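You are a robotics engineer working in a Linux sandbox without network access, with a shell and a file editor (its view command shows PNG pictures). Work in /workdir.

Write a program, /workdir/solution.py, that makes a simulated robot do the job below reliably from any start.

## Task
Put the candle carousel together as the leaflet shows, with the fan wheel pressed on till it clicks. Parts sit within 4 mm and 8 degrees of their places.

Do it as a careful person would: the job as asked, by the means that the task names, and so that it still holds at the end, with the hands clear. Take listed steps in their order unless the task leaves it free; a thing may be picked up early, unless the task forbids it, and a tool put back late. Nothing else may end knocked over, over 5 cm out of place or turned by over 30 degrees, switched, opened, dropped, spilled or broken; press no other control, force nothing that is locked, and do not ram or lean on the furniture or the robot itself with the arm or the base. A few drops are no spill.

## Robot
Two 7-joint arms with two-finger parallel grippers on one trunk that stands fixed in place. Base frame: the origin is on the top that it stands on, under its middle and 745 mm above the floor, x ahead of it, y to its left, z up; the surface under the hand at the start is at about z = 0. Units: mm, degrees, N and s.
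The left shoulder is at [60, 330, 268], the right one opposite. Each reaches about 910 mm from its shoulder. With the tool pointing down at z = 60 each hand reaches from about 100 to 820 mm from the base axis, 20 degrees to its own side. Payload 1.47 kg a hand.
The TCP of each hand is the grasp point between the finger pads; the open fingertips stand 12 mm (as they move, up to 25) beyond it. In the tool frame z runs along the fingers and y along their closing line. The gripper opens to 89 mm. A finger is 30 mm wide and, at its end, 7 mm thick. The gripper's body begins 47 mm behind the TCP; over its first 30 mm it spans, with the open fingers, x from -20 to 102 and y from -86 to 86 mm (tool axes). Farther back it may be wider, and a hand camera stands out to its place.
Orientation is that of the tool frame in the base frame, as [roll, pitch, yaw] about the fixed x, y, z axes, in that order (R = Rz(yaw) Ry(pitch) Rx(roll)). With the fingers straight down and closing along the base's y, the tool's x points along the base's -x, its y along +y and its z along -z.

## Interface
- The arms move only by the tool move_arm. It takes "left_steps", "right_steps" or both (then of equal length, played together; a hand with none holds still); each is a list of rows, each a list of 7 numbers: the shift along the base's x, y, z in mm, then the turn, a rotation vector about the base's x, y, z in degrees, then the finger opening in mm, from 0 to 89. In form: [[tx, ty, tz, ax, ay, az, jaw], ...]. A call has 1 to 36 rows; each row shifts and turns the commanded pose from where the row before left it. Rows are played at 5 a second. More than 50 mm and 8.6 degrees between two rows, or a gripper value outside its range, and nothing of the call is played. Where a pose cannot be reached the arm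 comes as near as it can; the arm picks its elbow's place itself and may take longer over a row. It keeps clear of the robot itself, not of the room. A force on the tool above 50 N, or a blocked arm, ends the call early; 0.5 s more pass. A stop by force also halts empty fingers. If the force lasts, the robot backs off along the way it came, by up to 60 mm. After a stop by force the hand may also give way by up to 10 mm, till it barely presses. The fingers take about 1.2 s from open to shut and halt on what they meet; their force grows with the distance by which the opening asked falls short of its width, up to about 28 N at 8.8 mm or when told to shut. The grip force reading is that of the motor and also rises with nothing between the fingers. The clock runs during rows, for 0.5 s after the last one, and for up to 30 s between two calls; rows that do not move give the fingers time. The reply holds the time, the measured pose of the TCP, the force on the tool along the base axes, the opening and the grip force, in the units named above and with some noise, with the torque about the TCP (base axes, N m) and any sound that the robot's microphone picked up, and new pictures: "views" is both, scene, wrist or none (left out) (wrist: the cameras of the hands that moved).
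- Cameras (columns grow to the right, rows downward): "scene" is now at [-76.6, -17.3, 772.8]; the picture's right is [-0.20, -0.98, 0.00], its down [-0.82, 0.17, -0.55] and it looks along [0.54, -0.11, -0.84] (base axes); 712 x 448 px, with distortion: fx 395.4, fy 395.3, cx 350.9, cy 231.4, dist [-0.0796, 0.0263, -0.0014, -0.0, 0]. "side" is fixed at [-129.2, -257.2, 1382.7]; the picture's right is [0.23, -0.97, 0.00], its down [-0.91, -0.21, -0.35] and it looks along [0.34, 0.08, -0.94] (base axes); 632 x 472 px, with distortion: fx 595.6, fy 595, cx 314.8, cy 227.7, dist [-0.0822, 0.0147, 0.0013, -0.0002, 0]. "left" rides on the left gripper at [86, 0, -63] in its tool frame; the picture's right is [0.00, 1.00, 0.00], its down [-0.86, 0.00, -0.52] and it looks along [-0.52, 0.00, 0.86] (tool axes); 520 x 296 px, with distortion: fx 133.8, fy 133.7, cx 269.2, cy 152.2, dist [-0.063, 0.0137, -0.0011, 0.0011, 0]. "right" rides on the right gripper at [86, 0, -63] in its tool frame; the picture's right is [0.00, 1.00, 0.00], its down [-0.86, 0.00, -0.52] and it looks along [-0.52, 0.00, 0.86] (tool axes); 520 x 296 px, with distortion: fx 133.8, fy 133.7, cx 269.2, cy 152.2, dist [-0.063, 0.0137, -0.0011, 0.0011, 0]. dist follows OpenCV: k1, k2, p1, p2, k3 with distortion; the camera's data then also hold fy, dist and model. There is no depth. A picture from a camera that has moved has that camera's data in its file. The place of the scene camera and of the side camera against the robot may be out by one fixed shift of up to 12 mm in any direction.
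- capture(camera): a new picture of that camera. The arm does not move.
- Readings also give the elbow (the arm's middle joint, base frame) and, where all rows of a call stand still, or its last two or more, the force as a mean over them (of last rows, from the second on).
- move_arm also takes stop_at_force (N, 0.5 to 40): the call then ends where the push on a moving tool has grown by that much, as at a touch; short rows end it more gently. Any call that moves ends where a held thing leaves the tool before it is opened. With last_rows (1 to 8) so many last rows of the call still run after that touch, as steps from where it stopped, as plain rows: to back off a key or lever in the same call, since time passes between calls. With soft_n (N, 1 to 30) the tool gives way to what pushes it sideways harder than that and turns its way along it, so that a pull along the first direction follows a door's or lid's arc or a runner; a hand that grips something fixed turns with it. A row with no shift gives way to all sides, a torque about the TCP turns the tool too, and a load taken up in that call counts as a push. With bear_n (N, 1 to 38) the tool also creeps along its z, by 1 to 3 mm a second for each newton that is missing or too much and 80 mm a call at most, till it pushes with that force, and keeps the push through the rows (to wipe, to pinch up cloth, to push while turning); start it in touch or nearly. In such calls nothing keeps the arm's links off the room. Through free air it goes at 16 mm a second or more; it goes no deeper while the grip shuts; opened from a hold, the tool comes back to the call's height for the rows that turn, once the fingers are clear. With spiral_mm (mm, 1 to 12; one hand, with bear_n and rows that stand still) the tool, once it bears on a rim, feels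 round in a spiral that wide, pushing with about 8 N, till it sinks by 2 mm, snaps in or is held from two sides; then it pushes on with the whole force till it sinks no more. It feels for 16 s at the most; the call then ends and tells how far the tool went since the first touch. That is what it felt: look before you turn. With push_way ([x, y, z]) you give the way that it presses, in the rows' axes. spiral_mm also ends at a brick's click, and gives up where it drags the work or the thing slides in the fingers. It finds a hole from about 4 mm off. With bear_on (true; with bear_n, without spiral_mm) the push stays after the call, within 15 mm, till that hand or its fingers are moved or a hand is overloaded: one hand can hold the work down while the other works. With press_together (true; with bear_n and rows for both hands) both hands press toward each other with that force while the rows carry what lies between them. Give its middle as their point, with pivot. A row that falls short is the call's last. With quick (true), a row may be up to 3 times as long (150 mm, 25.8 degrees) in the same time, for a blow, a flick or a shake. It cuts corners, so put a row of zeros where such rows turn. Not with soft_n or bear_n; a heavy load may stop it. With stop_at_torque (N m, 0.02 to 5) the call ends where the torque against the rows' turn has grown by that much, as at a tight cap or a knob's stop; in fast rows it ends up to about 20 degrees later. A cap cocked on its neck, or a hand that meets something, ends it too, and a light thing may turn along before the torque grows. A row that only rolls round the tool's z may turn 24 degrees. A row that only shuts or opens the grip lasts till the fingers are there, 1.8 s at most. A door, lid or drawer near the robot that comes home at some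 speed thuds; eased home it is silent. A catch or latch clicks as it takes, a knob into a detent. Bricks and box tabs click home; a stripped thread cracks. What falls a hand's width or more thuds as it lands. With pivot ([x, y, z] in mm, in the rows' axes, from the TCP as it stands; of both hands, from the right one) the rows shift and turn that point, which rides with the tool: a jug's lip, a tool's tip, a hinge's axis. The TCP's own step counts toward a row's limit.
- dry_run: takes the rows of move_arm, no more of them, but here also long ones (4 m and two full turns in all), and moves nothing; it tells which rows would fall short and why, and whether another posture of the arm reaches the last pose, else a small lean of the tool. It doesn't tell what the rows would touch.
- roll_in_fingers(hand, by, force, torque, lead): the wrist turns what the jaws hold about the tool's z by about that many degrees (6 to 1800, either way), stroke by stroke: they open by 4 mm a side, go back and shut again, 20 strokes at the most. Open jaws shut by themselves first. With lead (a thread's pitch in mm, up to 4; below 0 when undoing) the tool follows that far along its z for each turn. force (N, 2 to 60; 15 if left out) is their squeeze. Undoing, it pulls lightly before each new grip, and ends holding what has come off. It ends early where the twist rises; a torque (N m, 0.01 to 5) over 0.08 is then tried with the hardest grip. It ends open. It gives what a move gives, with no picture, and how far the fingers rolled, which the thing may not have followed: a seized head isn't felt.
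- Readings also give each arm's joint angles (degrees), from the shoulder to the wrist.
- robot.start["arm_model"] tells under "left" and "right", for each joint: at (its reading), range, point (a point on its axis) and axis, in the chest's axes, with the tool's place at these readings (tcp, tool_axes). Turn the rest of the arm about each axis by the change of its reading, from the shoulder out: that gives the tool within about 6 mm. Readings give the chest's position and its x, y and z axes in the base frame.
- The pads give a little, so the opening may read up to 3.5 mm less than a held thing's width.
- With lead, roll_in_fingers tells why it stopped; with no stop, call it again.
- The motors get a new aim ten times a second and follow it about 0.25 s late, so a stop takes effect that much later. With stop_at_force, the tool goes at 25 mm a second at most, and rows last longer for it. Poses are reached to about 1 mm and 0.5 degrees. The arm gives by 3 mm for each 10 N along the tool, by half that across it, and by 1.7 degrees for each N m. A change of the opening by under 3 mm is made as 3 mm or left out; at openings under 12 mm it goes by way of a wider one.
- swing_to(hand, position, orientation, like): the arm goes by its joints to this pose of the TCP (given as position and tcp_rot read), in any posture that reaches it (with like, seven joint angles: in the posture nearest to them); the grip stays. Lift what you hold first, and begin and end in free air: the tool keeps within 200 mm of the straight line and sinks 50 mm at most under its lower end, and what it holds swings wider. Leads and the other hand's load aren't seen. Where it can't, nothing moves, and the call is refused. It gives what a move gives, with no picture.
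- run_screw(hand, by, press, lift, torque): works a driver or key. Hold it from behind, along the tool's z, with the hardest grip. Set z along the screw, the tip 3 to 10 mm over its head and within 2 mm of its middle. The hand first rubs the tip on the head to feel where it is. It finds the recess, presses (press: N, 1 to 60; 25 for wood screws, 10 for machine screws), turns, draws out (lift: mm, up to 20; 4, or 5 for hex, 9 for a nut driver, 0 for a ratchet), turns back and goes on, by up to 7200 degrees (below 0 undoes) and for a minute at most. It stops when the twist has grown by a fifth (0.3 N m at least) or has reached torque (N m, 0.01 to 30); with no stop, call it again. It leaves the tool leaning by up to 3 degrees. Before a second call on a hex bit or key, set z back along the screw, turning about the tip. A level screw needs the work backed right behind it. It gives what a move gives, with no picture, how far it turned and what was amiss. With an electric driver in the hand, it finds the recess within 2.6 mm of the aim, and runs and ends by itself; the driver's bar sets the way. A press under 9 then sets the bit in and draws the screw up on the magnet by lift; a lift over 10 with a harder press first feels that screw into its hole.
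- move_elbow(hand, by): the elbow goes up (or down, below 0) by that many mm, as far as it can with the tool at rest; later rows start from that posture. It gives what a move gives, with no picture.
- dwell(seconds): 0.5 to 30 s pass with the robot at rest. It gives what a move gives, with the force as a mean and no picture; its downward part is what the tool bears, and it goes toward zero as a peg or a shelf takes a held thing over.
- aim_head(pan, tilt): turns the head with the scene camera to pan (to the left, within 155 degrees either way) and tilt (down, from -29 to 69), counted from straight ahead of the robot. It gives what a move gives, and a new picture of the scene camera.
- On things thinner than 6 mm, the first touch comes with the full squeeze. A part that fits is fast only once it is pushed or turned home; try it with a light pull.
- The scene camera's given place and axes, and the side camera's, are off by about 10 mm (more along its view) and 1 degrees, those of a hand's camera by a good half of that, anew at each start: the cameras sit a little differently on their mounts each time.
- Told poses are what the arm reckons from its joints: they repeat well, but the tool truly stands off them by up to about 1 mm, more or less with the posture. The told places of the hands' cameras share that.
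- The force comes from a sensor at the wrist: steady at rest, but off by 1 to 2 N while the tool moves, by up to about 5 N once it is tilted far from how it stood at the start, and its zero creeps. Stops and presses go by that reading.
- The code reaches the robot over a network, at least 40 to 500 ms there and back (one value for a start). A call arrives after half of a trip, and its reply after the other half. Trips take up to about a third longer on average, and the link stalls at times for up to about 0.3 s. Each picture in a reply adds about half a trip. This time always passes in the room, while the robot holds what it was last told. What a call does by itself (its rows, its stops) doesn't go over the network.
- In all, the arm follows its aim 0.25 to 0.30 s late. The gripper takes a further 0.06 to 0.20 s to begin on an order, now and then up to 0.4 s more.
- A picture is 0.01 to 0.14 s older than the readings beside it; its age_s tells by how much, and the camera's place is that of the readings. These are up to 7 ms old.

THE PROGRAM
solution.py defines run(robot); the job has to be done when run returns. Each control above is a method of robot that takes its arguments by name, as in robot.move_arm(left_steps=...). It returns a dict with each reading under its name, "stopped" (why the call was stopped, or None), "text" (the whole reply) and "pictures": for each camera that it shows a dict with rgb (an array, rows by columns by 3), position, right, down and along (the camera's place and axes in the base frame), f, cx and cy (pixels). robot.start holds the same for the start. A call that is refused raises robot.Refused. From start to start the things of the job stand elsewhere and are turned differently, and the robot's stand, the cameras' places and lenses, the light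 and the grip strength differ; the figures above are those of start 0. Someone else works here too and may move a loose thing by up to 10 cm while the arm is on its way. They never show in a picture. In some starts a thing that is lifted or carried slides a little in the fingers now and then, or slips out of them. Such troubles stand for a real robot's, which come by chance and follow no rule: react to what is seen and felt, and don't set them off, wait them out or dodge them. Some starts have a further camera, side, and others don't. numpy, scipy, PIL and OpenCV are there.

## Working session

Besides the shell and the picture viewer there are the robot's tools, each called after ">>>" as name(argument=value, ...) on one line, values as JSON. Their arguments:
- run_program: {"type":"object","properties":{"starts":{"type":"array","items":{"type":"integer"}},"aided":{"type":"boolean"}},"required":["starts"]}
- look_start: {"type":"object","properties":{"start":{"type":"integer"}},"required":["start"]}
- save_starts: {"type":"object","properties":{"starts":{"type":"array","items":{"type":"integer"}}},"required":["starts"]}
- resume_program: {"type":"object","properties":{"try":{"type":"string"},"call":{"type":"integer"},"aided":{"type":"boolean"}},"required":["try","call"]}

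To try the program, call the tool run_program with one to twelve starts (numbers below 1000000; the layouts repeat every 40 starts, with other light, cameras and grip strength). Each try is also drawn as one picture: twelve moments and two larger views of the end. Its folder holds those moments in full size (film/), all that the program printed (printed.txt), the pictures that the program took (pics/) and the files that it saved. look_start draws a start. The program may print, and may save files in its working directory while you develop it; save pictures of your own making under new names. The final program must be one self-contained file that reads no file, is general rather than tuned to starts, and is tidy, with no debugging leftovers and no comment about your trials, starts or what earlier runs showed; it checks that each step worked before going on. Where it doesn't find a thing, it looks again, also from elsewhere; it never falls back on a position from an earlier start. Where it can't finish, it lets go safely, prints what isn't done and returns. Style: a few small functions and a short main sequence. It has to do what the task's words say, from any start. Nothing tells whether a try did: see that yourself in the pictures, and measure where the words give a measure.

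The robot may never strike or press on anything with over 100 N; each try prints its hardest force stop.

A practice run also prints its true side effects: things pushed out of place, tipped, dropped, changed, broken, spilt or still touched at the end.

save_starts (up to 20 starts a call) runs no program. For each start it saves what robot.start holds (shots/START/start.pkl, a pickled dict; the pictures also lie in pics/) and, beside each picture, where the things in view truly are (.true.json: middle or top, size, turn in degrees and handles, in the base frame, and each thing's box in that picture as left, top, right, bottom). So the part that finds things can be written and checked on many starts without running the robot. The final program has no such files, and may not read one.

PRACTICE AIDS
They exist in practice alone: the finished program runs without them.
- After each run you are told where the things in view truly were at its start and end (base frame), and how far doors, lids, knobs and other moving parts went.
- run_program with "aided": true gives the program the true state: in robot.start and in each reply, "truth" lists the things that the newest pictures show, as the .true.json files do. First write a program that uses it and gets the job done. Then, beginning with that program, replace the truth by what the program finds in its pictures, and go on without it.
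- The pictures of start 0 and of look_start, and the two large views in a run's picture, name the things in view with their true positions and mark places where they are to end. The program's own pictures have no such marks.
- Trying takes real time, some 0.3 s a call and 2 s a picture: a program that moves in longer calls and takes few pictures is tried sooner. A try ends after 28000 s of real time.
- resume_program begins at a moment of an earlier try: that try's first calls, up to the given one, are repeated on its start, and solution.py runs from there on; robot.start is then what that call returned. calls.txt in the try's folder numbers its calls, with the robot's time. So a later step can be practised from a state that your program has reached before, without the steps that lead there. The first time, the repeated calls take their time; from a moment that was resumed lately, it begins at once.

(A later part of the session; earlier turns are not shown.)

```bash
cd /workdir && ls && ls v | head -50 && cat build.sh && wc -l src/*
```

```text
a1.py
a10.py
a11.py
a12.py
a13.py
a14.py
a15.py
a16.py
a17.py
a18.py
a19.py
a2.py
a20.py
a21.py
a22.py
a3.py
a4.py
a5.py
a6.py
a7.py
a8.py
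a9.py
base0.py
build.sh
cal0.py
cal0_left.npy
cal0_right.npy
cal1.py
cal1_left.npy
cal1_right.npy
dump.py
dv.py
e1.py
e2.py
e3.py
e4.py
e5.py
fake.py
geo.py
gs.py
kin0.py
mont.py
ortho.py
pics
runs
rv.py
shots
sim.py
solution.py
src
st.py
start0
survey.py
t.py
t2.py
t_fin.py
t_find.py
tr.sh
tv.sh
v
a.txt
b.txt
cal.pkl
col.pkl
l000_tt_r.png
l001_tt_r.png
l002_tt_r.png
l003_tt_r.png
l004_tt_r.png
l005_tt_r.png
l006_tt_r.png
l007_wh_r.png
l008_v1_l.png
l009_v1_r.png
l010_v3_l.png
l011_v3_r.png
l012_v4_l.png
l013_v4_r.png
m.png
m2.png
p.png
prof
src_017
src_021
src_025
src_026
src_029
th1.pkl
th10.pkl
th11.pkl
th15.pkl
th16.pkl
th19.pkl
th28.pkl
th33.pkl
th35.pkl
th5.pkl
#!/bin/bash
# ./build.sh         -> development build;  ./build.sh final -> clean build;  ./build.sh RUN CALL -> development build that resumes
cd /workdir/src; cat p?_*.py > ../solution.py
[ "$1" = final ] || cat x_dev.py >> ../solution.py
[ -n "$2" ] && echo "RESUME=('/workdir/runs/$1/data.pkl',$2)" >> ../solution.py
cd ..; python -c "import solution" && python -m pyflakes solution.py 2>/dev/null | head; wc -l solution.py
   131 src/p0_geometry.py
   185 src/p1_shapes.py
   308 src/p2_vision.py
   178 src/p3_arm.py
   199 src/p4_cell.py
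   206 src/p5_grips.py
   224 src/p6_look.py
   306 src/p7_work.py
    29 src/x_collect.py
   103 src/x_dev.py
    21 src/x_ins.py
    67 src/x_phys.py
    62 src/x_phys2.py
    35 src/x_self.py
    18 src/x_self2.py
    17 src/x_swing.py
  2089 total
```

```bash
cd /workdir && cp -r src v/src_030 && cat src/p5_grips.py src/p7_work.py
```

```text
# ---------------------------------------------------------------- steps and grips

# The leaflet's steps: the part, the part that its seats are reckoned from, those seats, and how deep it goes in.
Step = collections.namedtuple('Step', 'kind parent seats depth')
STEPS = [
    Step('turntable', 'base', ring(0, 4.5, [60]), 13.5),
    Step('fir', 'turntable', ring(FIGURE_RING, DISC_TOP - 8, [240]), 8),
    Step('snowman', 'turntable', ring(FIGURE_RING, DISC_TOP - 8, [0]), 8),
    Step('bell', 'turntable', ring(FIGURE_RING, DISC_TOP - 8, [120]), 8),
    Step('post', 'base', ring(POST_RING, 4.5, [0, 120, 240]), 13.5),
    Step('crown', 'base', ring(0, 128, [0]), 45.5),
    Step('candle', 'base', ring(CANDLE_RING, 4, [60, 180, 300]), 15),
    Step('wheel', 'crown', ring(0, 50, [30]), 10.5),
    Step('vane', 'wheel', ring(VANE_RING, -10, range(0, 360, 60)), 10),
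    Step('finial', 'wheel', ring(0, -9, [0]), 9),
]
SPINNING = 'turntable', 'fir', 'snowman', 'bell', 'wheel', 'vane', 'finial'
FOLDS = {'turntable': 3, 'crown': 3, 'wheel': 6, 'vane': 1}


def symmetries(kind):
    return turn('z', np.arange(0, 360, 360 / FOLDS.get(kind, 24)))


def pinch(point, width, depth, cost=0, rolls=(0,), yaws=(0,), play=200):
    """A place to pinch a part: the width there, how far the tips go past it, and the tilt that costs 1."""
    return [(pose(point, (roll, 0, 0)) @ turn('z', yaw), width, depth, cost, play) for roll in rolls for yaw in yaws]


PINCHES = {
    'turntable': pinch((0, 0, 125), 8, 17, yaws=(0, 30, 60, 90), play=20) + pinch((0, 0, 55), 14, 12, 2, yaws=(0, 60)),
    'fir': pinch((0, 0, 31), 21.6, 9) + pinch((0, 0, 44), 16, 9, 1) + pinch((0, 0, 14.5), 26, 9, 1),
    'snowman': pinch((0, 0, 38), 18, 9) + pinch((0, 0, 19), 25, 9, 1),
    'bell': pinch((0, 0, 27), 19, 9) + pinch((0, 0, 10), 26, 9, 1) + pinch((0, 0, 46), 6.6, 6, 2),
    'post': pinch((0, 0, 106), 18, 11) + pinch((0, 0, 70), 16.4, 9, .5) + pinch((0, 0, 35), 17, 9, 1),
    'crown': (pinch((40, 0, -5), 24, 3, yaws=[180], play=15) + pinch((40, 0, -5), 24, 3, .5, play=15)),
    'candle': pinch((0, 0, 56), 14, 9) + pinch((0, 0, 20), 14, 9, 1),
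    'wheel': pinch((0, 0, -7), 60, 7, yaws=[30], play=10) + pinch((0, 0, -20), 24, 4, 1, rolls=[180], play=20),
    'vane': (pinch((22, 0, 16), 10, 3.5, yaws=[180], play=15) + pinch((22, 0, 16), 10, 3.5, 1.5, play=15)
             + pinch((85, 0, 16), 2, -3, 2, (-60, 120), (0, 180), 20) + pinch((47, 0, 16), 13.5, 5, 2, (-90, 90), (0, 180), 15)
             + pinch((-5, 0, 16), 10, 6, 2, [180], (0, 180), 20) + pinch((26, 0, 16), 12, 5, 3, (-90, 90), (0, 180), 15)
             + pinch((26, 0, 16), 15, 6, 4, (-135, -45, 45, 135), (0, 180), 10)),
    'finial': pinch((0, 0, 32), 17, 8) + pinch((0, 0, 11), 15.6, 8, 1),
}

# A grip: the tool's pose in the part's frame, and how far back the fingers are clear of the part.
Grip = collections.namedtuple('Grip', 'cost tool width standoff')
Choice = collections.namedtuple('Choice', 'cost grip frame joints')
TAKING, LEAVING = 14, 9  # How much wider than a part the fingers open.
PUSHING = 50  # The opening at which one finger pushes a part.
HOVER, LIFT = 18, 45  # How far over its seat a part is measured, and how far it is lifted at first.


@functools.lru_cache(None)
def grips(kind):
    """All the ways to hold a part in which only the pads touch it."""
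    shape, found = SHAPES[kind], []
    room = Room(shape.skin[::2])
    for (frame, width, depth, cost, play), tilt in itertools.product(PINCHES[kind], range(-120, 121, 10)):
        for side, short in itertools.product((0, -5, 5, -10, 10), (0, 1.3, 2.6, 4)) if abs(tilt) <= 2 * play else ():
            tool = frame @ pointing_down(0, tilt) @ pose((side, 0, depth - short - tip_reach(width)))
            if room.hand_gap(tool[None], width + TAKING)[0] > 2 and room.hand_gap(tool[None], width + 3)[0] > 0:
                standoff = 55 - local(tool, shape.corners)[:, 2].min()
                found.append(Grip(cost + (tilt / play) ** 2 + (side / 10) ** 2 + (short / 3.5) ** 2, tool, width, standoff))
    return found


class Station:
    """The poses, of which any will do, in which an arm is to take or leave a part."""

    def __init__(self, arm, room, frames, spare, rise, dislike=lambda tools: 0):
        self.arm, self.room, self.frames, self.spare, self.rise, self.dislike = arm, room, frames, spare, rise, dislike

    def rough(self, grip):
        """The least that each pose can cost: by the tool's tilt, and endless where the hand meets the table."""
        tools = self.frames @ grip.tool
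        corners = np.r_[hand_corners(grip.width), hand_corners(grip.width + self.spare)]
        clear = (tools[:, 2, :3] @ corners.T).min(1) + tools[:, 2, 3] > .5
        shyness = 3 * sum(likeness(tools, setback, 120) for setback in self.arm.setbacks)
        return np.where(clear, (angle(tools[:, :3, 2], -UP) / 45) ** 2 + self.dislike(tools) + shyness, np.inf)

    def rate(self, grip):
        """The cost of each pose, with the way in and the way out, and the posture for it."""
        costs, tools = self.rough(grip), self.frames @ grip.tool
        costs[np.argsort(costs)[36:]] = np.inf
        ways = [tools, backed(tools, grip.standoff), raised(tools, self.rise), backed(tools, 18), raised(tools, self.rise / 2)]
        gaps, joints = np.where(np.isfinite(costs), Room.FAR, 0.), np.zeros((len(tools), 7))
        for way, jaw in [(tools, grip.width)] + [(way, grip.width + self.spare) for way in ways]:
            if (free := gaps > 1).any():
                gaps[free] = np.minimum(gaps[free], self.room.hand_gap(way[free], jaw))
        if (free := gaps > 1).any():
            joints[free] = self.arm.reach(tools[free])[0]
            postures, strain = self.arm.follow(np.concatenate([way[free] for way in ways[:3]]), np.tile(joints[free], (3, 1)), 10)
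            costs[free] += strain.reshape(3, -1).max(0) / 20
            gaps[free] = np.minimum(gaps[free], self.room.link_gap(self.arm, postures).reshape(3, -1).min(0) - 5)
        return np.where(gaps > 1, costs + ((8 - gaps).clip(0) / 4) ** 2 + (Room.FAR - gaps) / 100, np.inf), joints

    def best(self, grip):
        costs, joints = self.rate(grip)
        return Choice(costs.min(), grip, self.frames[costs.argmin()], joints[costs.argmin()])


def cheapest(kind, *stations, enough=4, limit=25):
    """Grips that suit all the stations, the cheapest first, each as its choice at the first station."""
    bounds = np.array([grip.cost + sum(np.min(station.rough(grip)) for station in stations) for grip in grips(kind)])
    tools, found = np.array([grip.tool for grip in grips(kind)]), []
    for _ in range(200):
        index = bounds.argmin()
        if bounds[index] > limit or len(found) >= enough and min(each.cost for each in found) < bounds[index] + len(found) / enough:
            break
        grip = grips(kind)[index]
        choice = stations[0].best(grip)
        cost = grip.cost + choice.cost
        for station in stations[1:]:
            cost += station.best(grip).cost if np.isfinite(cost) else 0
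        found += [choice._replace(cost=cost)] * bool(np.isfinite(cost))
        bounds += min(1.5, (cost - bounds[index]).clip(0) / 3) * likeness(tools, grip.tool, 12)
        bounds[index] = np.inf
    return sorted(found, key=lambda choice: choice.cost)


class Relay:
    """The ways in which an arm can take a part from the other hand and then seat it."""

    def __init__(self, cell, arm, step):
        self.turns = symmetries(step.kind)
        self.choices = cheapest(step.kind, seat_station(cell, arm, step), enough=20)

    def rough(self, given):
        tips = [placed(grip.tool, np.array([[0, 0, 15]]))[0] for grip in [given] + [each.grip for each in self.choices[:1]]]
        return max(0, 35 - length(tips[0] - tips[-1])) / 10

    def best(self, given):
        """The best grip beside the given one, with those turns of the part that keep the hands apart."""
        hands = np.concatenate([hand_shape(round(given.width + spare)).skin for spare in (0, LEAVING)])
        room, best = Room(placed(given.tool, hands[hands[:, 2] > -130])), Choice(np.inf, None, None, None)
        for choice in self.choices:
            if choice.cost < best.cost:
                tools, gaps = self.turns @ choice.grip.tool, np.full(len(self.turns), 9.)
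                for back, spare in ((0, 0), (0, TAKING), (25, TAKING)):
                    if (free := gaps > 2.5).any():
                        gaps[free] = np.minimum(gaps[free], room.hand_gap(backed(tools[free], back), choice.grip.width + spare))
                cost = choice.cost + ((9 - gaps.max()) / 3) ** 2
                if gaps.max() > 2.5 and cost < best.cost:
                    best = choice._replace(cost=cost, frame=self.turns[gaps > max(2.5, gaps.max() - 1)])
        return best


def free_seats(cell, step):
    seats = [seat for parent in cell.built if parent.kind == step.parent for seat in parent.pose @ step.seats]
    return [seat for seat in seats if not any(thing.kind == step.kind and apart(thing.pose, seat) < 12 for thing in cell.built)]


def seats_under(cell, part):
    """The free seats that a part is seen to sit in: one or none."""
    step, middle = next(step for step in STEPS if step.kind == part.kind), pose(part.shape.middle)

    def holds(seat):
        errors = step_between(seat @ symmetries(step.kind) @ middle, part.pose @ middle)
        return ((length(errors[:, :3]) < 3.5) & (length(errors[:, 3:5]) < 6) & (abs(errors[:, 5]) < 8)).any()

    return [seat for seat in free_seats(cell, step) if part.sure > .15 and holds(seat)]


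def seat_station(cell, arm, step, but=None):
    """Where to leave a part. It is best held near its peg, with the camera outside the carousel and low down."""
    axis = cell.part('base').pose[:2, 3]
    frames = np.concatenate([seat @ symmetries(step.kind) for seat in free_seats(cell, step)])

    def dislike(tools):
        outside = length(tools[:, :2, 3] + EYE[0] * tools[:, :2, 0] - axis) - length(tools[:, :2, 3] - axis)
        lever = length(tools[:, :2, 3] + 15 * tools[:, :2, 2] - frames[:, :2, 3])
        return 1.5 * (tools[:, 2, 0] + .3).clip(0) + (EYE[0] - outside) / 400 + (lever - 50).clip(0)

    return Station(arm, cell.room(arm, but), frames, LEAVING, step.depth + HOVER, dislike)


def pick_station(cell, arm, part):
    """Where to take a part. A vane may be taken a little askew: the fingers roll it as they shut."""
    frames, askew = part.pose @ symmetries(part.kind), 0
    if part.kind == 'vane':
        rolls = np.array([0, -12, 12, -24, 24])
        frames, askew = part.pose @ pose((0, 0, 16)) @ turn('x', rolls) @ pose((0, 0, -16)), (rolls / 15) ** 2
    elif part.kind == 'crown':
        frames = np.r_[frames, frames @ pose((0, 0, -10), (180, 0, 0))]
    elif part.kind not in FOLDS:
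        frames = frames @ turn('z', bearing(part.pose[2]))
    return Station(arm, cell.room(arm, part), frames, TAKING, LIFT, lambda tools: askew)


def plan_pick(cell, part, step):
    """The grip and the arm for a part: one that also seats it, else one for passing it on, else any."""
    sources = [pick_station(cell, arm, part) for arm in cell.arms if arm.sign * (part.middle()[1] - cell.middle()) > -260]
    sequels = [(0, lambda arm: [seat_station(cell, arm, step, part)]), (3, lambda arm: [Relay(cell, arm.other, step)]), (12, lambda arm: [])]
    plans = []
    for extra, sequel in sequels:
        for source in sources:
            limit = min([25] + [cost for cost, _, _ in plans]) - extra
            if limit > 4 * bool(extra):
                choices = cheapest(part.kind, source, *sequel(source.arm), limit=limit)
                plans += [(choice.cost + extra, choice, source.arm) for choice in choices]
    if not plans:
        raise Trouble(f'there is no room to grip the {part.kind}')
    return min(plans, key=lambda plan: plan[0])[1:]


# ---------------------------------------------------------------- handling

def take(cell, arm, part, choice):
    """Shut the fingers on a part, after a last look at it."""
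    grip, tool, planned = choice.grip, choice.frame @ choice.grip.tool, part.pose
    travel(cell, arm, backed(tool, grip.standoff), choice.joints)
    arm.set_jaw(grip.width + TAKING)
    pictures, slack = [arm.picture()], (4, 4, .3, .3, .3, 3)
    if arm.other.held:
        pictures, slack = pictures + [arm.other.picture()], (4, 4, 4, 6, 6, 6)
        measure_held(cell, arm.other, pictures)
    where, score = fit(part.shape, part.pose, cell.views(pictures, part), (5, 4, 3, 2, 2, 1.5), slack)
    if score < .2 or length(step_between(planned, where) * [1, 1, 1, .6, .6, .6]) > 10:
        raise Trouble(f'the {part.kind} is not where it was')
    tool = where @ inverse(planned) @ tool
    arm.approach(backed(tool, grip.standoff - 22))
    arm.glide(tool, pace=3, stop_at_force=5)
    if apart(arm.tool, tool) < 3.5:
        arm.set_jaw(0)
    if arm.jaw or not -5 < arm.width - grip.width < 5:
        width = arm.width
        arm.set_jaw(grip.width + TAKING)
        arm.glide(backed(tool, grip.standoff), pace=10)
        raise Trouble(f'the fingers missed the {part.kind}: they stood at {width:.0f} mm')
    arm.grip = grip._replace(width=max(arm.width, grip.width - 1.5))
    arm.hold(part, tool @ inverse(grip.tool))


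def let_go(arm):
    """Open the fingers and draw them off the part."""
    arm.held = None
    arm.set_jaw(arm.grip.width + LEAVING + 1)
    arm.glide(backed(arm.aim, arm.grip.standoff), pace=10)


def ways_into_the_open(cell, part):
    """Shifts along the table that take a part away from the things beside it, the best first."""
    points, around = CHANCE.choice(part.points(), 150), np.concatenate([thing.points() for thing in cell.things(part)])
    plan = Room(around[around[:, 2] > points[:, 2].min() + 4] * FLAT, (120, cell.low[1], -np.inf), cell.high)
    shifts = np.concatenate([ring(distance, 0, range(0, 360, 15))[:, :3, 3] for distance in range(40, 250, 40)])
    shifts = shifts @ cell.part('rack').pose[:3, :3].T
    gaps = plan.gap((points * FLAT + np.linspace(0, shifts, 25)[:, :, None])[..., None, :])
    merits = gaps.mean(2) + gaps.min(2) - 200 * np.maximum.accumulate((gaps < 3).mean(2))
    gains = merits[-1] - merits[0] - length(shifts) / 10
    return shifts[np.argsort(-gains)[:min(20, (gains > 0).sum())]]


def pushes(arm, room, part, shift, count=4000):
    """Poses with one fingertip just behind a part, for pushing it by this shift: the tools, their postures and their costs."""
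    way, own, quarters = unit(shift), Room(part.points()), CHANCE.integers(4, size=count)
    tips = CHANCE.choice(part.points(), count) - 16 * way - 3 * UP + CHANCE.uniform(-12, 12, (count, 3)) * FLAT
    fingers = pose(tips, CHANCE.normal(0, 10, (count, 3)) * FLAT) @ pointing_down(bearing(way) + 90 * quarters)
    tools = fingers @ pose((0, CHANCE.choice([-1, 1]) * (PUSHING / 2 + 3), -tip_reach(PUSHING)))
    costs = abs(np.cross(tips - part.middle(), way)[:, 2]) / 8 - quarters % 2
    behind = (placed(tools, hand_corners(PUSHING))[..., 2].min(1) > 2) & (own.hand_gap(tools, PUSHING) > 3)
    bites = sum(own.hand_gap(shifted(tools[behind], 12 * way + height * UP), PUSHING) == 0 for height in (2.5, 5, 8))
    tools, costs = tools[behind][bites > 0], (costs[behind] - bites)[bites > 0]
    if not len(tools):
        return [], [], []
    joints, strain = arm.reach(tools)
    last, end_strain = arm.follow(shifted(tools, shift), joints, 10)
    gaps = [room.hand_gap(shifted(tools, done), PUSHING) for done in np.linspace(0, shift, int(length(shift) / 25) + 2)]
    gaps = np.min([*gaps, room.link_gap(arm, joints), room.link_gap(arm, last)], 0)
    return tools, joints, np.where(gaps > 1.5, costs + (strain + end_strain) / 40 - gaps.clip(0, 6) / 2, np.inf)


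def shove(cell, part):
    """Push a part that lies hemmed in into the open."""
    arm = cell.nearer_arm(part.middle())
    for shift in ways_into_the_open(cell, part) if angle(part.pose[:3, 2], UP) > 20 else ():
        tools, joints, costs = pushes(arm, cell.room(arm, part), part, shift)
        if min(costs, default=np.inf) < 2:
            park(cell, arm.other)
            arm.set_jaw(PUSHING)
            best = visit(cell, arm, raised(tools, 35), joints, costs)
            if best is not None and not arm.glide(tools[best], pace=3, stop_at_force=4):
                arm.glide(shifted(tools[best], shift), pace=5, stop_at_force=6)
                part.pose = shifted(part.pose, (arm.tool - tools[best])[:3, 3] * FLAT)
                arm.glide(shifted(arm.aim, 40 * UP - 4 * unit(shift)), pace=10)
            return


def pick_up(cell, part, step):
    try:
        choice, arm = plan_pick(cell, part, step)
        park(cell, arm.other)
        take(cell, arm, part, choice)
    except Trouble:
        shove(cell, part)
        raise
    if arm.glide(raised(arm.aim, LIFT), pace=4, stop_at_force=12):
        let_go(arm)
        raise Trouble(f'the {part.kind} is stuck')


def random_frames(arm, tilts, low, high, count=3000):
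    """Poses of a held part with the tool in a box, tilted toward the other arm's side."""
    heading, tilt, yaw = CHANCE.uniform((-130, tilts[0], 0), (-50, tilts[1], 360), (count, 3)).T
    tools = pose(CHANCE.uniform(low, high, (count, 3))) @ turn('z', arm.sign * heading) @ turn('y', -tilt) @ pointing_down(yaw)
    return tools @ inverse(arm.grip.tool)


def meetings(cell, giver, choice):
    """Places for the hands to meet, off the carousel: the giver's poses and postures, their costs, and the taker's choices."""
    taker, part = giver.other, giver.held
    frames = random_frames(giver, (10, 95), (170, cell.middle() - 330, 170), (480, cell.middle() + 330, 340))
    turns = choice.frame[CHANCE.choice(len(choice.frame), len(frames))]
    gives, takes = frames @ giver.grip.tool, frames @ turns @ choice.grip.tool
    near = (1 - length(frames[:, :2, 3] - cell.part('base').pose[:2, 3]) / 220).clip(0)
    shared = 2 * near + frames[:, 2, 3] / 200 + taker.sign * takes[:, 1, 2]
    leans = (angle(gives[:, :3, 2], -UP) / 45) ** 2 + (angle(takes[:, :3, 2], -UP) / 45) ** 2
    best = np.argsort(shared + leans)[:250]
    best = best[np.argsort(shared[best] + leans[best] + (giver.reach(gives[best])[1] + taker.reach(takes[best])[1]) / 20)[:36]]
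    giving, postures = Station(giver, cell.room(giver), frames[best], LEAVING, LIFT).rate(giver.grip)
    taking, joints = Station(taker, cell.room(taker), (frames @ turns)[best], TAKING, LIFT).rate(choice.grip)
    crowded = cell.room(giver).gap(placed(frames[best], part.shape.skin[::5])) < 30
    choices = [choice._replace(frame=frame, joints=posture) for frame, posture in zip((frames @ turns)[best], joints)]
    return gives[best], postures, shared[best] + giving + taking + 9 * crowded, choices


def hand_over(cell, giver, step):
    """Pass the part to the other hand, which takes it so that it can be seated. If it cannot, the part is laid down."""
    taker, part = giver.other, giver.held
    choice = Relay(cell, taker, step).best(giver.grip)
    if choice.grip is None:
        put_down(cell, giver)
        raise Trouble(f'the other hand cannot take the {part.kind}')
    park(cell, taker)
    tools, postures, costs, choices = meetings(cell, giver, choice)
    meeting = visit(cell, giver, tools, postures, costs)
    if meeting is None:
        raise Trouble('there is no place for the hands to meet')
    take(cell, taker, part, choices[meeting])
    let_go(giver)
    park(cell, giver)


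def put_down(cell, arm):
    """Lay the held part on its side on a free spot of the table, or lower it where it is if there is none."""
    shape, room = arm.held.shape, cell.room(arm)
    frames = random_frames(arm, (-45, 45), (130, cell.low[1] + 170, 0), (500, cell.high[1] - 170, 0))
    frames[:, 2, 3] += 2 - placed(frames, shape.corners[::3])[..., 2].min(1)
    middles = placed(frames, shape.middle[None])[:, 0]
    dislike = middles[:, 2] / 10 - 3 * abs(frames[:, 2, 1]) + (shape.radius + 60 - room.tree.query(middles)[0]).clip(0) / 10
    costs, joints = Station(arm, room, frames, LEAVING, LIFT, lambda tools: dislike).rate(arm.grip)
    attempt(park, cell, arm.other)
    visit(cell, arm, raised(frames @ arm.grip.tool, LIFT), joints, costs)
    arm.glide(raised(arm.aim, -lowest(arm, arm.aim) - 5), pace=2.5, stop_at_force=4)
    let_go(arm)


# ---------------------------------------------------------------- seating

def pecks(tool):
    """Offsets at which to feel for a hole, the likeliest first. The hand's camera is least sure along its own view."""
    grid = np.array([(1.8 * (i + j % 2 / 2), 1.5 * j, 0) for i in range(-4, 5) for j in range(-2, 3)])
    return placed(turn('z', bearing(tool[:3, 1]) + 90), grid[np.argsort(length(grid * (1, 1.7, 0)))])


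def hover(cell, arm, step):
    """Bring the held part over a free seat and measure both. Returns the seat and the arms that see it, or None if the grip will not do."""
    for _ in range(4):
        choice = seat_station(cell, arm, step, arm.held).best(arm.grip)
        if choice.cost > 9:
            return None
        seated = choice.frame @ arm.grip.tool
        go(cell, arm, raised(seated, step.depth + HOVER), choice.joints)
        arms = watchers(cell, arm, raised(choice.frame, step.depth)[:3, 3], seated)
        seat = sight(cell, arms, step, choice.frame)
        if length(step_between(raised(seat, step.depth + HOVER), arm.held.pose)) < 8:
            return seat, arms
    raise Trouble(f'the {step.kind} does not come to rest over its seat')


def sight(cell, arms, step, seat):
    """Measure the first arm's part against its seat. Returns the seat."""
    pictures, parent = [arm.picture() for arm in arms], cell.part(step.parent)
    seat = inverse(parent.pose) @ seat
    track(cell, step.parent, pictures)
    seat = parent.pose @ seat
    if max([register(cell, picture, parent, raised(seat, step.depth)[:3, 3]) for picture in pictures]) < .22:
        raise Trouble(f'the {step.parent} is not seen in its place')
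    measure_held(cell, arms[0], pictures)
    return seat


def lower(arm, seat, depth):
    """Lower the held part till it rests; once it is in, give way to the hole. Returns its height over the seat."""
    part = arm.held
    arm.glide(raised(arm.aim, seat[2, 3] - 3 - part.pose[2, 3]), pace=1, stop_at_force=3)
    height = part.pose[2, 3] - seat[2, 3]
    if height > depth + 1.5:  # It has met the rim early, so it sits lower in the fingers than was thought.
        arm.hold(part, raised(part.pose, depth - height))
    elif 1.5 < height < depth - 1:
        arm.play(np.zeros((12, 6)), bear_n=5, soft_n=1.5, push_way=[0, 0, -1])
    return part.pose[2, 3] - seat[2, 3]


def insert(cell, arms, step, seat):
    """Feel the held part into its seat, with a new look whenever some pecks have failed."""
    arm = arms[0]
    for count in (1, 7, 23):
        clearance = HOVER - 6
        for offset in pecks(arm.tool)[:count]:
            arm.approach(shifted(seat, offset + (step.depth + clearance) * UP) @ arm.grip.tool)
            height, clearance = lower(arm, seat, step.depth), 4
            if height < min(step.depth / 2 - 1, 4):
                return
            arm.glide(raised(arm.aim, step.depth + clearance - height), pace=10)
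        arm.glide(raised(seat, step.depth + HOVER) @ arm.grip.tool)
        seat = sight(cell, arms, step, seat)
    raise Trouble(f'the {step.kind} does not go in')


def is_seated(cell, part):
    """Count a part as built if it sits in one of its seats."""
    for seat in seats_under(cell, part):
        cell.loose.remove(part)
        cell.built.append(Thing(part.kind, seat))
        return True
    return False


def confirm(cell, arms, step, part):
    """Look at a part that was just let go. If it is not clearly seated, it is the next to get a closer look."""
    pictures = [arm.picture() for arm in arms]
    track(cell, step.parent, pictures)
    cell.loose.remove(part)
    views = cell.views(pictures)
    seen = levelled(examine(part.kind, part.pose, views), views)
    cell.loose.insert(0, seen)
    if not (len(arms) > 1 and is_seated(cell, seen)):
        cell.loose[0] = part


def mount(cell, step):
    """One go at putting a part into its place, from wherever the last go has left things."""
    if not cell.holder():
        part = locate(cell, step.kind)
        if is_seated(cell, part):
            return
        pick_up(cell, part, step)
    for _ in range(3):
        arm, part = cell.holder(), cell.holder().held
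        if ready := hover(cell, arm, step):
            seat, arms = ready
            insert(cell, arms, step, seat)
            let_go(arm)
            return confirm(cell, arms, step, part)
        hand_over(cell, arm, step)
    raise Trouble(f'no hand can seat the {step.kind}')


def press_wheel(cell):
    """Press on the hub with shut fingers until the wheel clicks."""
    arm = cell.nearer_arm(cell.part('wheel').middle())
    on_hub = pointing_down(-90 * arm.sign) @ pose((0, 0, -tip_reach(0)))
    go(cell, arm, shifted(on_hub, cell.part('wheel').pose[:3, 3] + 40 * UP))
    arm.set_jaw(0)
    track(cell, 'wheel', [arm.picture()])
    hub = shifted(on_hub, cell.part('wheel').pose[:3, 3])
    arm.approach(raised(hub, 8))
    arm.rest()
    zero, clicks = arm.force, arm.clicks
    arm.glide(raised(hub, -5), pace=1.5, stop_at_force=4)
    for _ in range(30):
        if arm.clicks > clicks or (arm.force - zero)[2] > 38:
            break
        drift = .6 * step_between(arm.tool, hub)[:2]
        arm.play([[*drift, -1.5, 0, 0, 0], np.zeros(6), np.zeros(6)])
    arm.glide(raised(hub, 15), pace=3)
    arm.glide(raised(hub, 50))
    if arm.clicks == clicks:
        raise Trouble('the wheel did not click')


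# ---------------------------------------------------------------- the job

def assemble(cell, step):
    """Do one step of the leaflet. A part that keeps giving trouble is put down and taken anew."""
    troubles = 0
    for _ in range(2 * len(step.seats) + 16):
        if not free_seats(cell, step):
            return step.kind != 'wheel' or any(attempt(press_wheel, cell) for _ in range(3))
        worked = attempt(mount, cell, step)
        for arm in cell.arms:
            arm.setbacks = [] if worked else arm.setbacks + [arm.goal]
        troubles = troubles + 1 if cell.holder() else 0
        if troubles > 2:
            attempt(put_down, cell, cell.holder())
    return False


def run(robot):
    cell = Cell(robot)
    steps = list(STEPS)
    if attempt(survey, cell):
        while steps and assemble(cell, steps[0]):
            steps.pop(0)
    if cell.holder():
        attempt(put_down, cell, cell.holder())
    for arm in cell.arms:
        attempt(park, cell, arm)
    print('Not done: ' + ', '.join(step.kind for step in steps) if steps else 'The carousel is complete.')
```

```bash
cd /workdir && cat src/p6_look.py
```

```text
# ---------------------------------------------------------------- looking

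def overview(cell, jitter=0):
    """Pictures of the whole table from above."""
    half = cell.high[1] - cell.middle()
    height = max([250] + [thing.points()[:, 2].max() + 80 for thing in cell.built])
    pictures = []
    for arm in cell.arms:
        for x, y in ((260, .1), (440, .1), (440, .41), (260, .41), (260, .72), (440, .72)):
            tool = pose((x, cell.middle() + arm.sign * y * half, height)) @ pointing_down(-90 * arm.sign)
            try:
                go(cell, arm, nudged(tool, jitter * CHANCE.uniform(-1, 1, 6) * [60, 20, 0, 0, 0, 50]))
                arm.set_jaw(89)
                pictures.append(arm.picture())
            except Trouble as trouble:
                print('A view is left out:', trouble)
    return pictures


def calibrate(cell, arm, base, pictures):
    """Find out how a hand camera truly sits, from close pictures of the base. Returns the base."""
    pictures = [picture for picture in pictures if picture.arm is arm]
    for x, y, z, yaw, tilt in ((0, 0, 105, -100, 0), (0, 0, 105, -40, 0), (0, 0, 105, 50, 0), (-40, 60, 135, -50, 25)):
        above = pose((*base.pose[:2, 3] + [x, arm.sign * y], 230)) @ pointing_down(arm.sign * yaw, tilt)
        go(cell, arm, above)
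        arm.glide(raised(above, z - 230), pace=5, stop_at_force=5)
        pictures.append(arm.picture())
        arm.glide(above)
    views = cell.views(pictures, base)
    where, _ = fit(base.shape, base.pose, views, (16, 12, 8, 6), UPRIGHT / [3, 3, 1, 1, 1, 3000], calibrate=True)
    where = examine('base', where, views).pose
    return Thing('base', *fit(base.shape, where, views, (4, 3, 3, 2, 2, 1.5, 1.5, 1.5), UPRIGHT, calibrate=True))


def find_furniture(cell, kind, pictures):
    views = cell.views(pictures)
    poses = search(kind, views, (100, cell.low[1], 0), (*cell.high[:2], 30))
    return max((examine(kind, where, views) for where in poses[:2]), key=lambda thing: thing.sure)


def find_parts(cell, pictures):
    """Find all the parts that are not yet in their places."""
    kinds = collections.Counter(KIT) - collections.Counter(thing.kind for thing in cell.built)
    low, high = (20, cell.low[1], 0), (*cell.high[:2], 140)
    cell.loose = find(kinds.elements(), pictures, cell.fixed + cell.built, cell.table, low, high)


def survey(cell):
    """Get to know the table, the cameras, the furniture and the parts."""
    for arm in cell.arms:
        unfold(cell, arm)
    for attempt in range(3):
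        pictures = overview(cell, jitter=bool(attempt))
        cell.table = find_table(pictures)
        base = find_furniture(cell, 'base', pictures)
        bases = [calibrate(cell, arm, base, pictures) for arm in cell.arms]
        if min(each.sure for each in bases) > .3 and apart(bases[0].pose, bases[1].pose) < 5:
            break
    else:
        raise Trouble('the base is not found')
    cell.table = find_table(pictures)
    cell.set_walls(*np.sort(cell.table[:, :2], 0)[2], np.sort(cell.table[:, 1])[1])
    cell.built.append(bases[0])
    for kind in ('rack', 'tray', 'leaflet'):
        cell.fixed.append(find_furniture(cell, kind, pictures))
    cell.fixed.append(Thing('stand', cell.fixed[-1].pose))
    find_parts(cell, pictures)


def vantages(arm, room, spots, distance, liked):
    """Poses for a close look at some spots: the tools, their postures, their costs and their directions from there."""
    middle = (spots.min(0) + spots.max(0)) / 2
    yaw, tilt, far = np.array(list(itertools.product(range(0, 360, 20), (liked, liked + 20, liked + 40), (1, 1.35, 1.9)))).T
    tools = pose(middle) @ pointing_down(yaw + CHANCE.uniform(0, 20), tilt) @ pose(np.outer(far * distance, (.276, 0, -.961)) - EYE)
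    eyes = placed(tools, EYE[None])
    rays = spots + unit(eyes - spots) * np.arange(12, 140, 4)[:, None, None, None]
    hidden = (room.tree.query(rays, distance_upper_bound=3)[0] < 3).any(0).mean(1)
    joints, strain = arm.reach(tools)
    costs = np.where(room.arm_gap(arm, tools, joints) > 20, 3 * far + 6 * hidden + (tilt - liked) / 40 + strain / 20, np.inf)
    return tools, joints, costs, unit(eyes[:, 0] - middle)


def visit(cell, arm, tools, joints, costs):
    """Travel to the cheapest of these poses that there is a way to. Returns its number, or None."""
    for best in np.argsort(costs)[:min(5, np.isfinite(costs).sum())]:
        try:
            travel(cell, arm, tools[best], joints[best])
            return best
        except NoWay:
            continue
    return None


def close_ups(cell, part, count=2):
    """Pictures of a part from nearby and from different sides."""
    arm = cell.nearer_arm(part.middle())
    park(cell, arm.other)
    tools, joints, costs, sides = vantages(arm, cell.room(arm), CHANCE.choice(part.points(), 30), 1.2 * part.shape.radius + 105, -30)
    pictures = []
    while len(pictures) < count and (best := visit(cell, arm, tools, joints, costs)) is not None:
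        pictures.append(arm.picture())
        costs = costs + 6 * (1 - angle(sides, sides[best]) / 70).clip(0)
    if not pictures:
        raise Trouble(f'there is no room to look at the {part.kind}')
    return pictures


def watchers(cell, arm, mouth, seated):
    """Bring the other hand's camera beside a seat, out of the way of the work. Returns the arms that see the seat."""
    points = arm.held.points()
    spots = [CHANCE.choice(points[points[:, 2] < points[:, 2].min() + height], 12) for height in (15, 45)]
    spots = np.concatenate([*spots, mouth + CHANCE.normal((0, 0, 3), (3, 3, 0), (12, 3))])
    tools, joints, costs, sides = vantages(arm.other, cell.room(arm.other, parked=False), spots, 150, -45)
    for tool in (seated, backed(seated, arm.grip.standoff)):
        swept = Room(arm.body(arm.joints) + (tool - arm.tool)[:3, 3], posture=arm.joints)
        costs[swept.arm_gap(arm.other, tools, joints) < 18] = np.inf
    placed_well = visit(cell, arm.other, tools, joints, costs - 4 * abs(sides @ arm.tool[:3, 1])) is not None
    return [arm, arm.other] if placed_well else [arm]


def levelled(part, views):
    """The part set upright, if the views agree with that."""
    if angle(part.pose[:3, 2], UP) < 15:
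        upright = nudged(part.pose @ pose(part.shape.middle), np.r_[0, 0, 0, np.degrees(np.cross(part.pose[:3, 2], UP))])
        where, score = fit(part.shape, upright @ pose(-part.shape.middle), views, (2, 1.5, 1.5), (30, 30, 30, .01, .01, 30))
        if score > fit(part.shape, part.pose, views, (1.5,))[1] - .04:
            part.pose = where
    return part


def look_closer(cell, part):
    """Measure a loose part from close by, or find it round about. Returns None if it is not there."""
    for _ in range(3):
        pictures, aim = close_ups(cell, part), part.middle()
        cell.loose.remove(part)
        views, kinds = cell.views(pictures), wanted(cell, part.kind)
        offers = [levelled(examine(kind, part.pose, views), views) for kind in kinds]
        if seats_under(cell, offers[0]):
            cell.loose.append(offers[0])
            return offers[0]
        if max(offer.sure for offer in offers) < .55:
            low, high = np.maximum(aim * FLAT - 140, (20, cell.low[1], 0)), np.minimum(aim + (140, 140, 80), cell.high)
            offers += [levelled(offer, views) for offer in find(kinds, pictures, cell.things(), cell.table, low, high)]
        part = max(offers, key=lambda offer: offer.sure)
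        if part.sure < .35:
            return None
        cell.loose.append(part)
        if length(part.middle() - aim) < 25:
            return part
    return None


def wanted(cell, kind):
    """This kind, and the one that may be taken for it while that is still loose."""
    return [kind] + [twin for twin in TWINS if kind in TWINS and twin != kind and all(thing.kind != twin for thing in cell.built)]


def locate(cell, kind):
    """A loose part of this kind, well measured. Looks over the table again if none is where it was."""
    for attempt in range(3):
        if attempt:
            find_parts(cell, overview(cell, jitter=1))
        for part in [thing for each in wanted(cell, kind) for thing in cell.loose if thing.kind == each]:
            part = look_closer(cell, part)
            if part and part.kind == kind:
                return part
    raise Trouble(f'no {kind} is to be seen')


def move_carousel(cell, reference, measured):
    """Shift all that is built with one of its parts, and turn what turns with that part."""
    step = step_between(reference.pose, measured)
    about = pose(reference.pose[:3, 3])
    for thing in cell.built:
        spin = step[5] * ((thing.kind in SPINNING) == (reference.kind in SPINNING))
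        thing.pose = shifted(about @ turn('z', spin) @ inverse(about) @ thing.pose, step[:3] * FLAT)


def track(cell, kind, pictures):
    """Measure where the carousel stands and how it is turned, by one of its parts."""
    reference = cell.part(kind)
    views = cell.views(pictures, reference)
    spins = np.array([0, -10, 10, -22, 22, -45, 45] if kind in SPINNING else [0])
    fits = [fit(reference.shape, reference.pose @ turn('z', spin), views, (6, 4, 3, 2, 2, 1.5), UPRIGHT / [6, 6, 1, 1, 1, 6]) for spin in spins]
    where, score = fits[np.argmax([score for _, score in fits] - abs(spins) / 2000)]
    if score > .25:
        move_carousel(cell, reference, where)
    elif kind != 'base':
        track(cell, 'base', pictures)
    else:
        centre = reference.pose[:3, 3]
        base = examine('base', search('base', views, centre - (200, 200, 0), centre + (200, 200, 30))[0], views)
        if base.sure > .4:
            choices = base.pose @ turn('z', [0, 120, 240])
            move_carousel(cell, reference, choices[angle(choices[:, :3, 0], reference.pose[:3, 0]).argmin()])


def register(cell, picture, thing, spot):
    """Correct a picture's place, so that it shows a thing round a spot just where it is taken to be. Returns how well it does."""
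    where, score = fit(thing.shape, thing.pose, cell.views([picture], thing), (3, 2, 1.5, 1.5), (2, 2, .01, .01, .01, .01), near=spot)
    picture.told, picture.tool = shifted([picture.told, picture.tool], thing.pose[:3, 3] - where[:3, 3])
    return score


def measure_held(cell, arm, pictures):
    """Measure how the part sits in the fingers. Only a second camera can tell whether it has slid or tipped."""
    part, axes = arm.held, arm.tool[:3, :3]
    views = [view for view in cell.views(pictures, part) if view.outline(part.shape, part.pose)]
    if len(views) < 2:
        slips, slack = [part.pose], (.5, 1, .1, .1, .1, .1)
    else:
        pad, slack = arm.tool @ pose((0, 0, 15)), (3, 2, 3, .7, 2, .7)
        tips = pad @ turn('y', [0, -7, 7, -15, 15, -28, 28]) @ inverse(pad)
        slips = [tip @ raised(part.pose, -slide) for slide in (0, 5, 10) for tip in tips]
        slips += [part.pose @ pose((0, 0, 32), (180, 0, 0))] * (part.kind == 'vane')
    if views:
        poses = np.array([fit(part.shape, slip, views, (4, 3, 2, 2, 1.5), slack, axes)[0] for slip in slips])
        scores = np.array([[fit(part.shape, where, [view], (1.5,))[1] for view in views] for where in poses])
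        merits = scores.mean(1) + .15 * contrast(views, poses, part.shape.probes(300, 8)) - peg_doubt(part.kind, views, poses)
        best = np.argmax(merits + .06 * (np.arange(len(poses)) == 0))
        if scores[best].max() > .2:
            arm.hold(part, poses[best])
```

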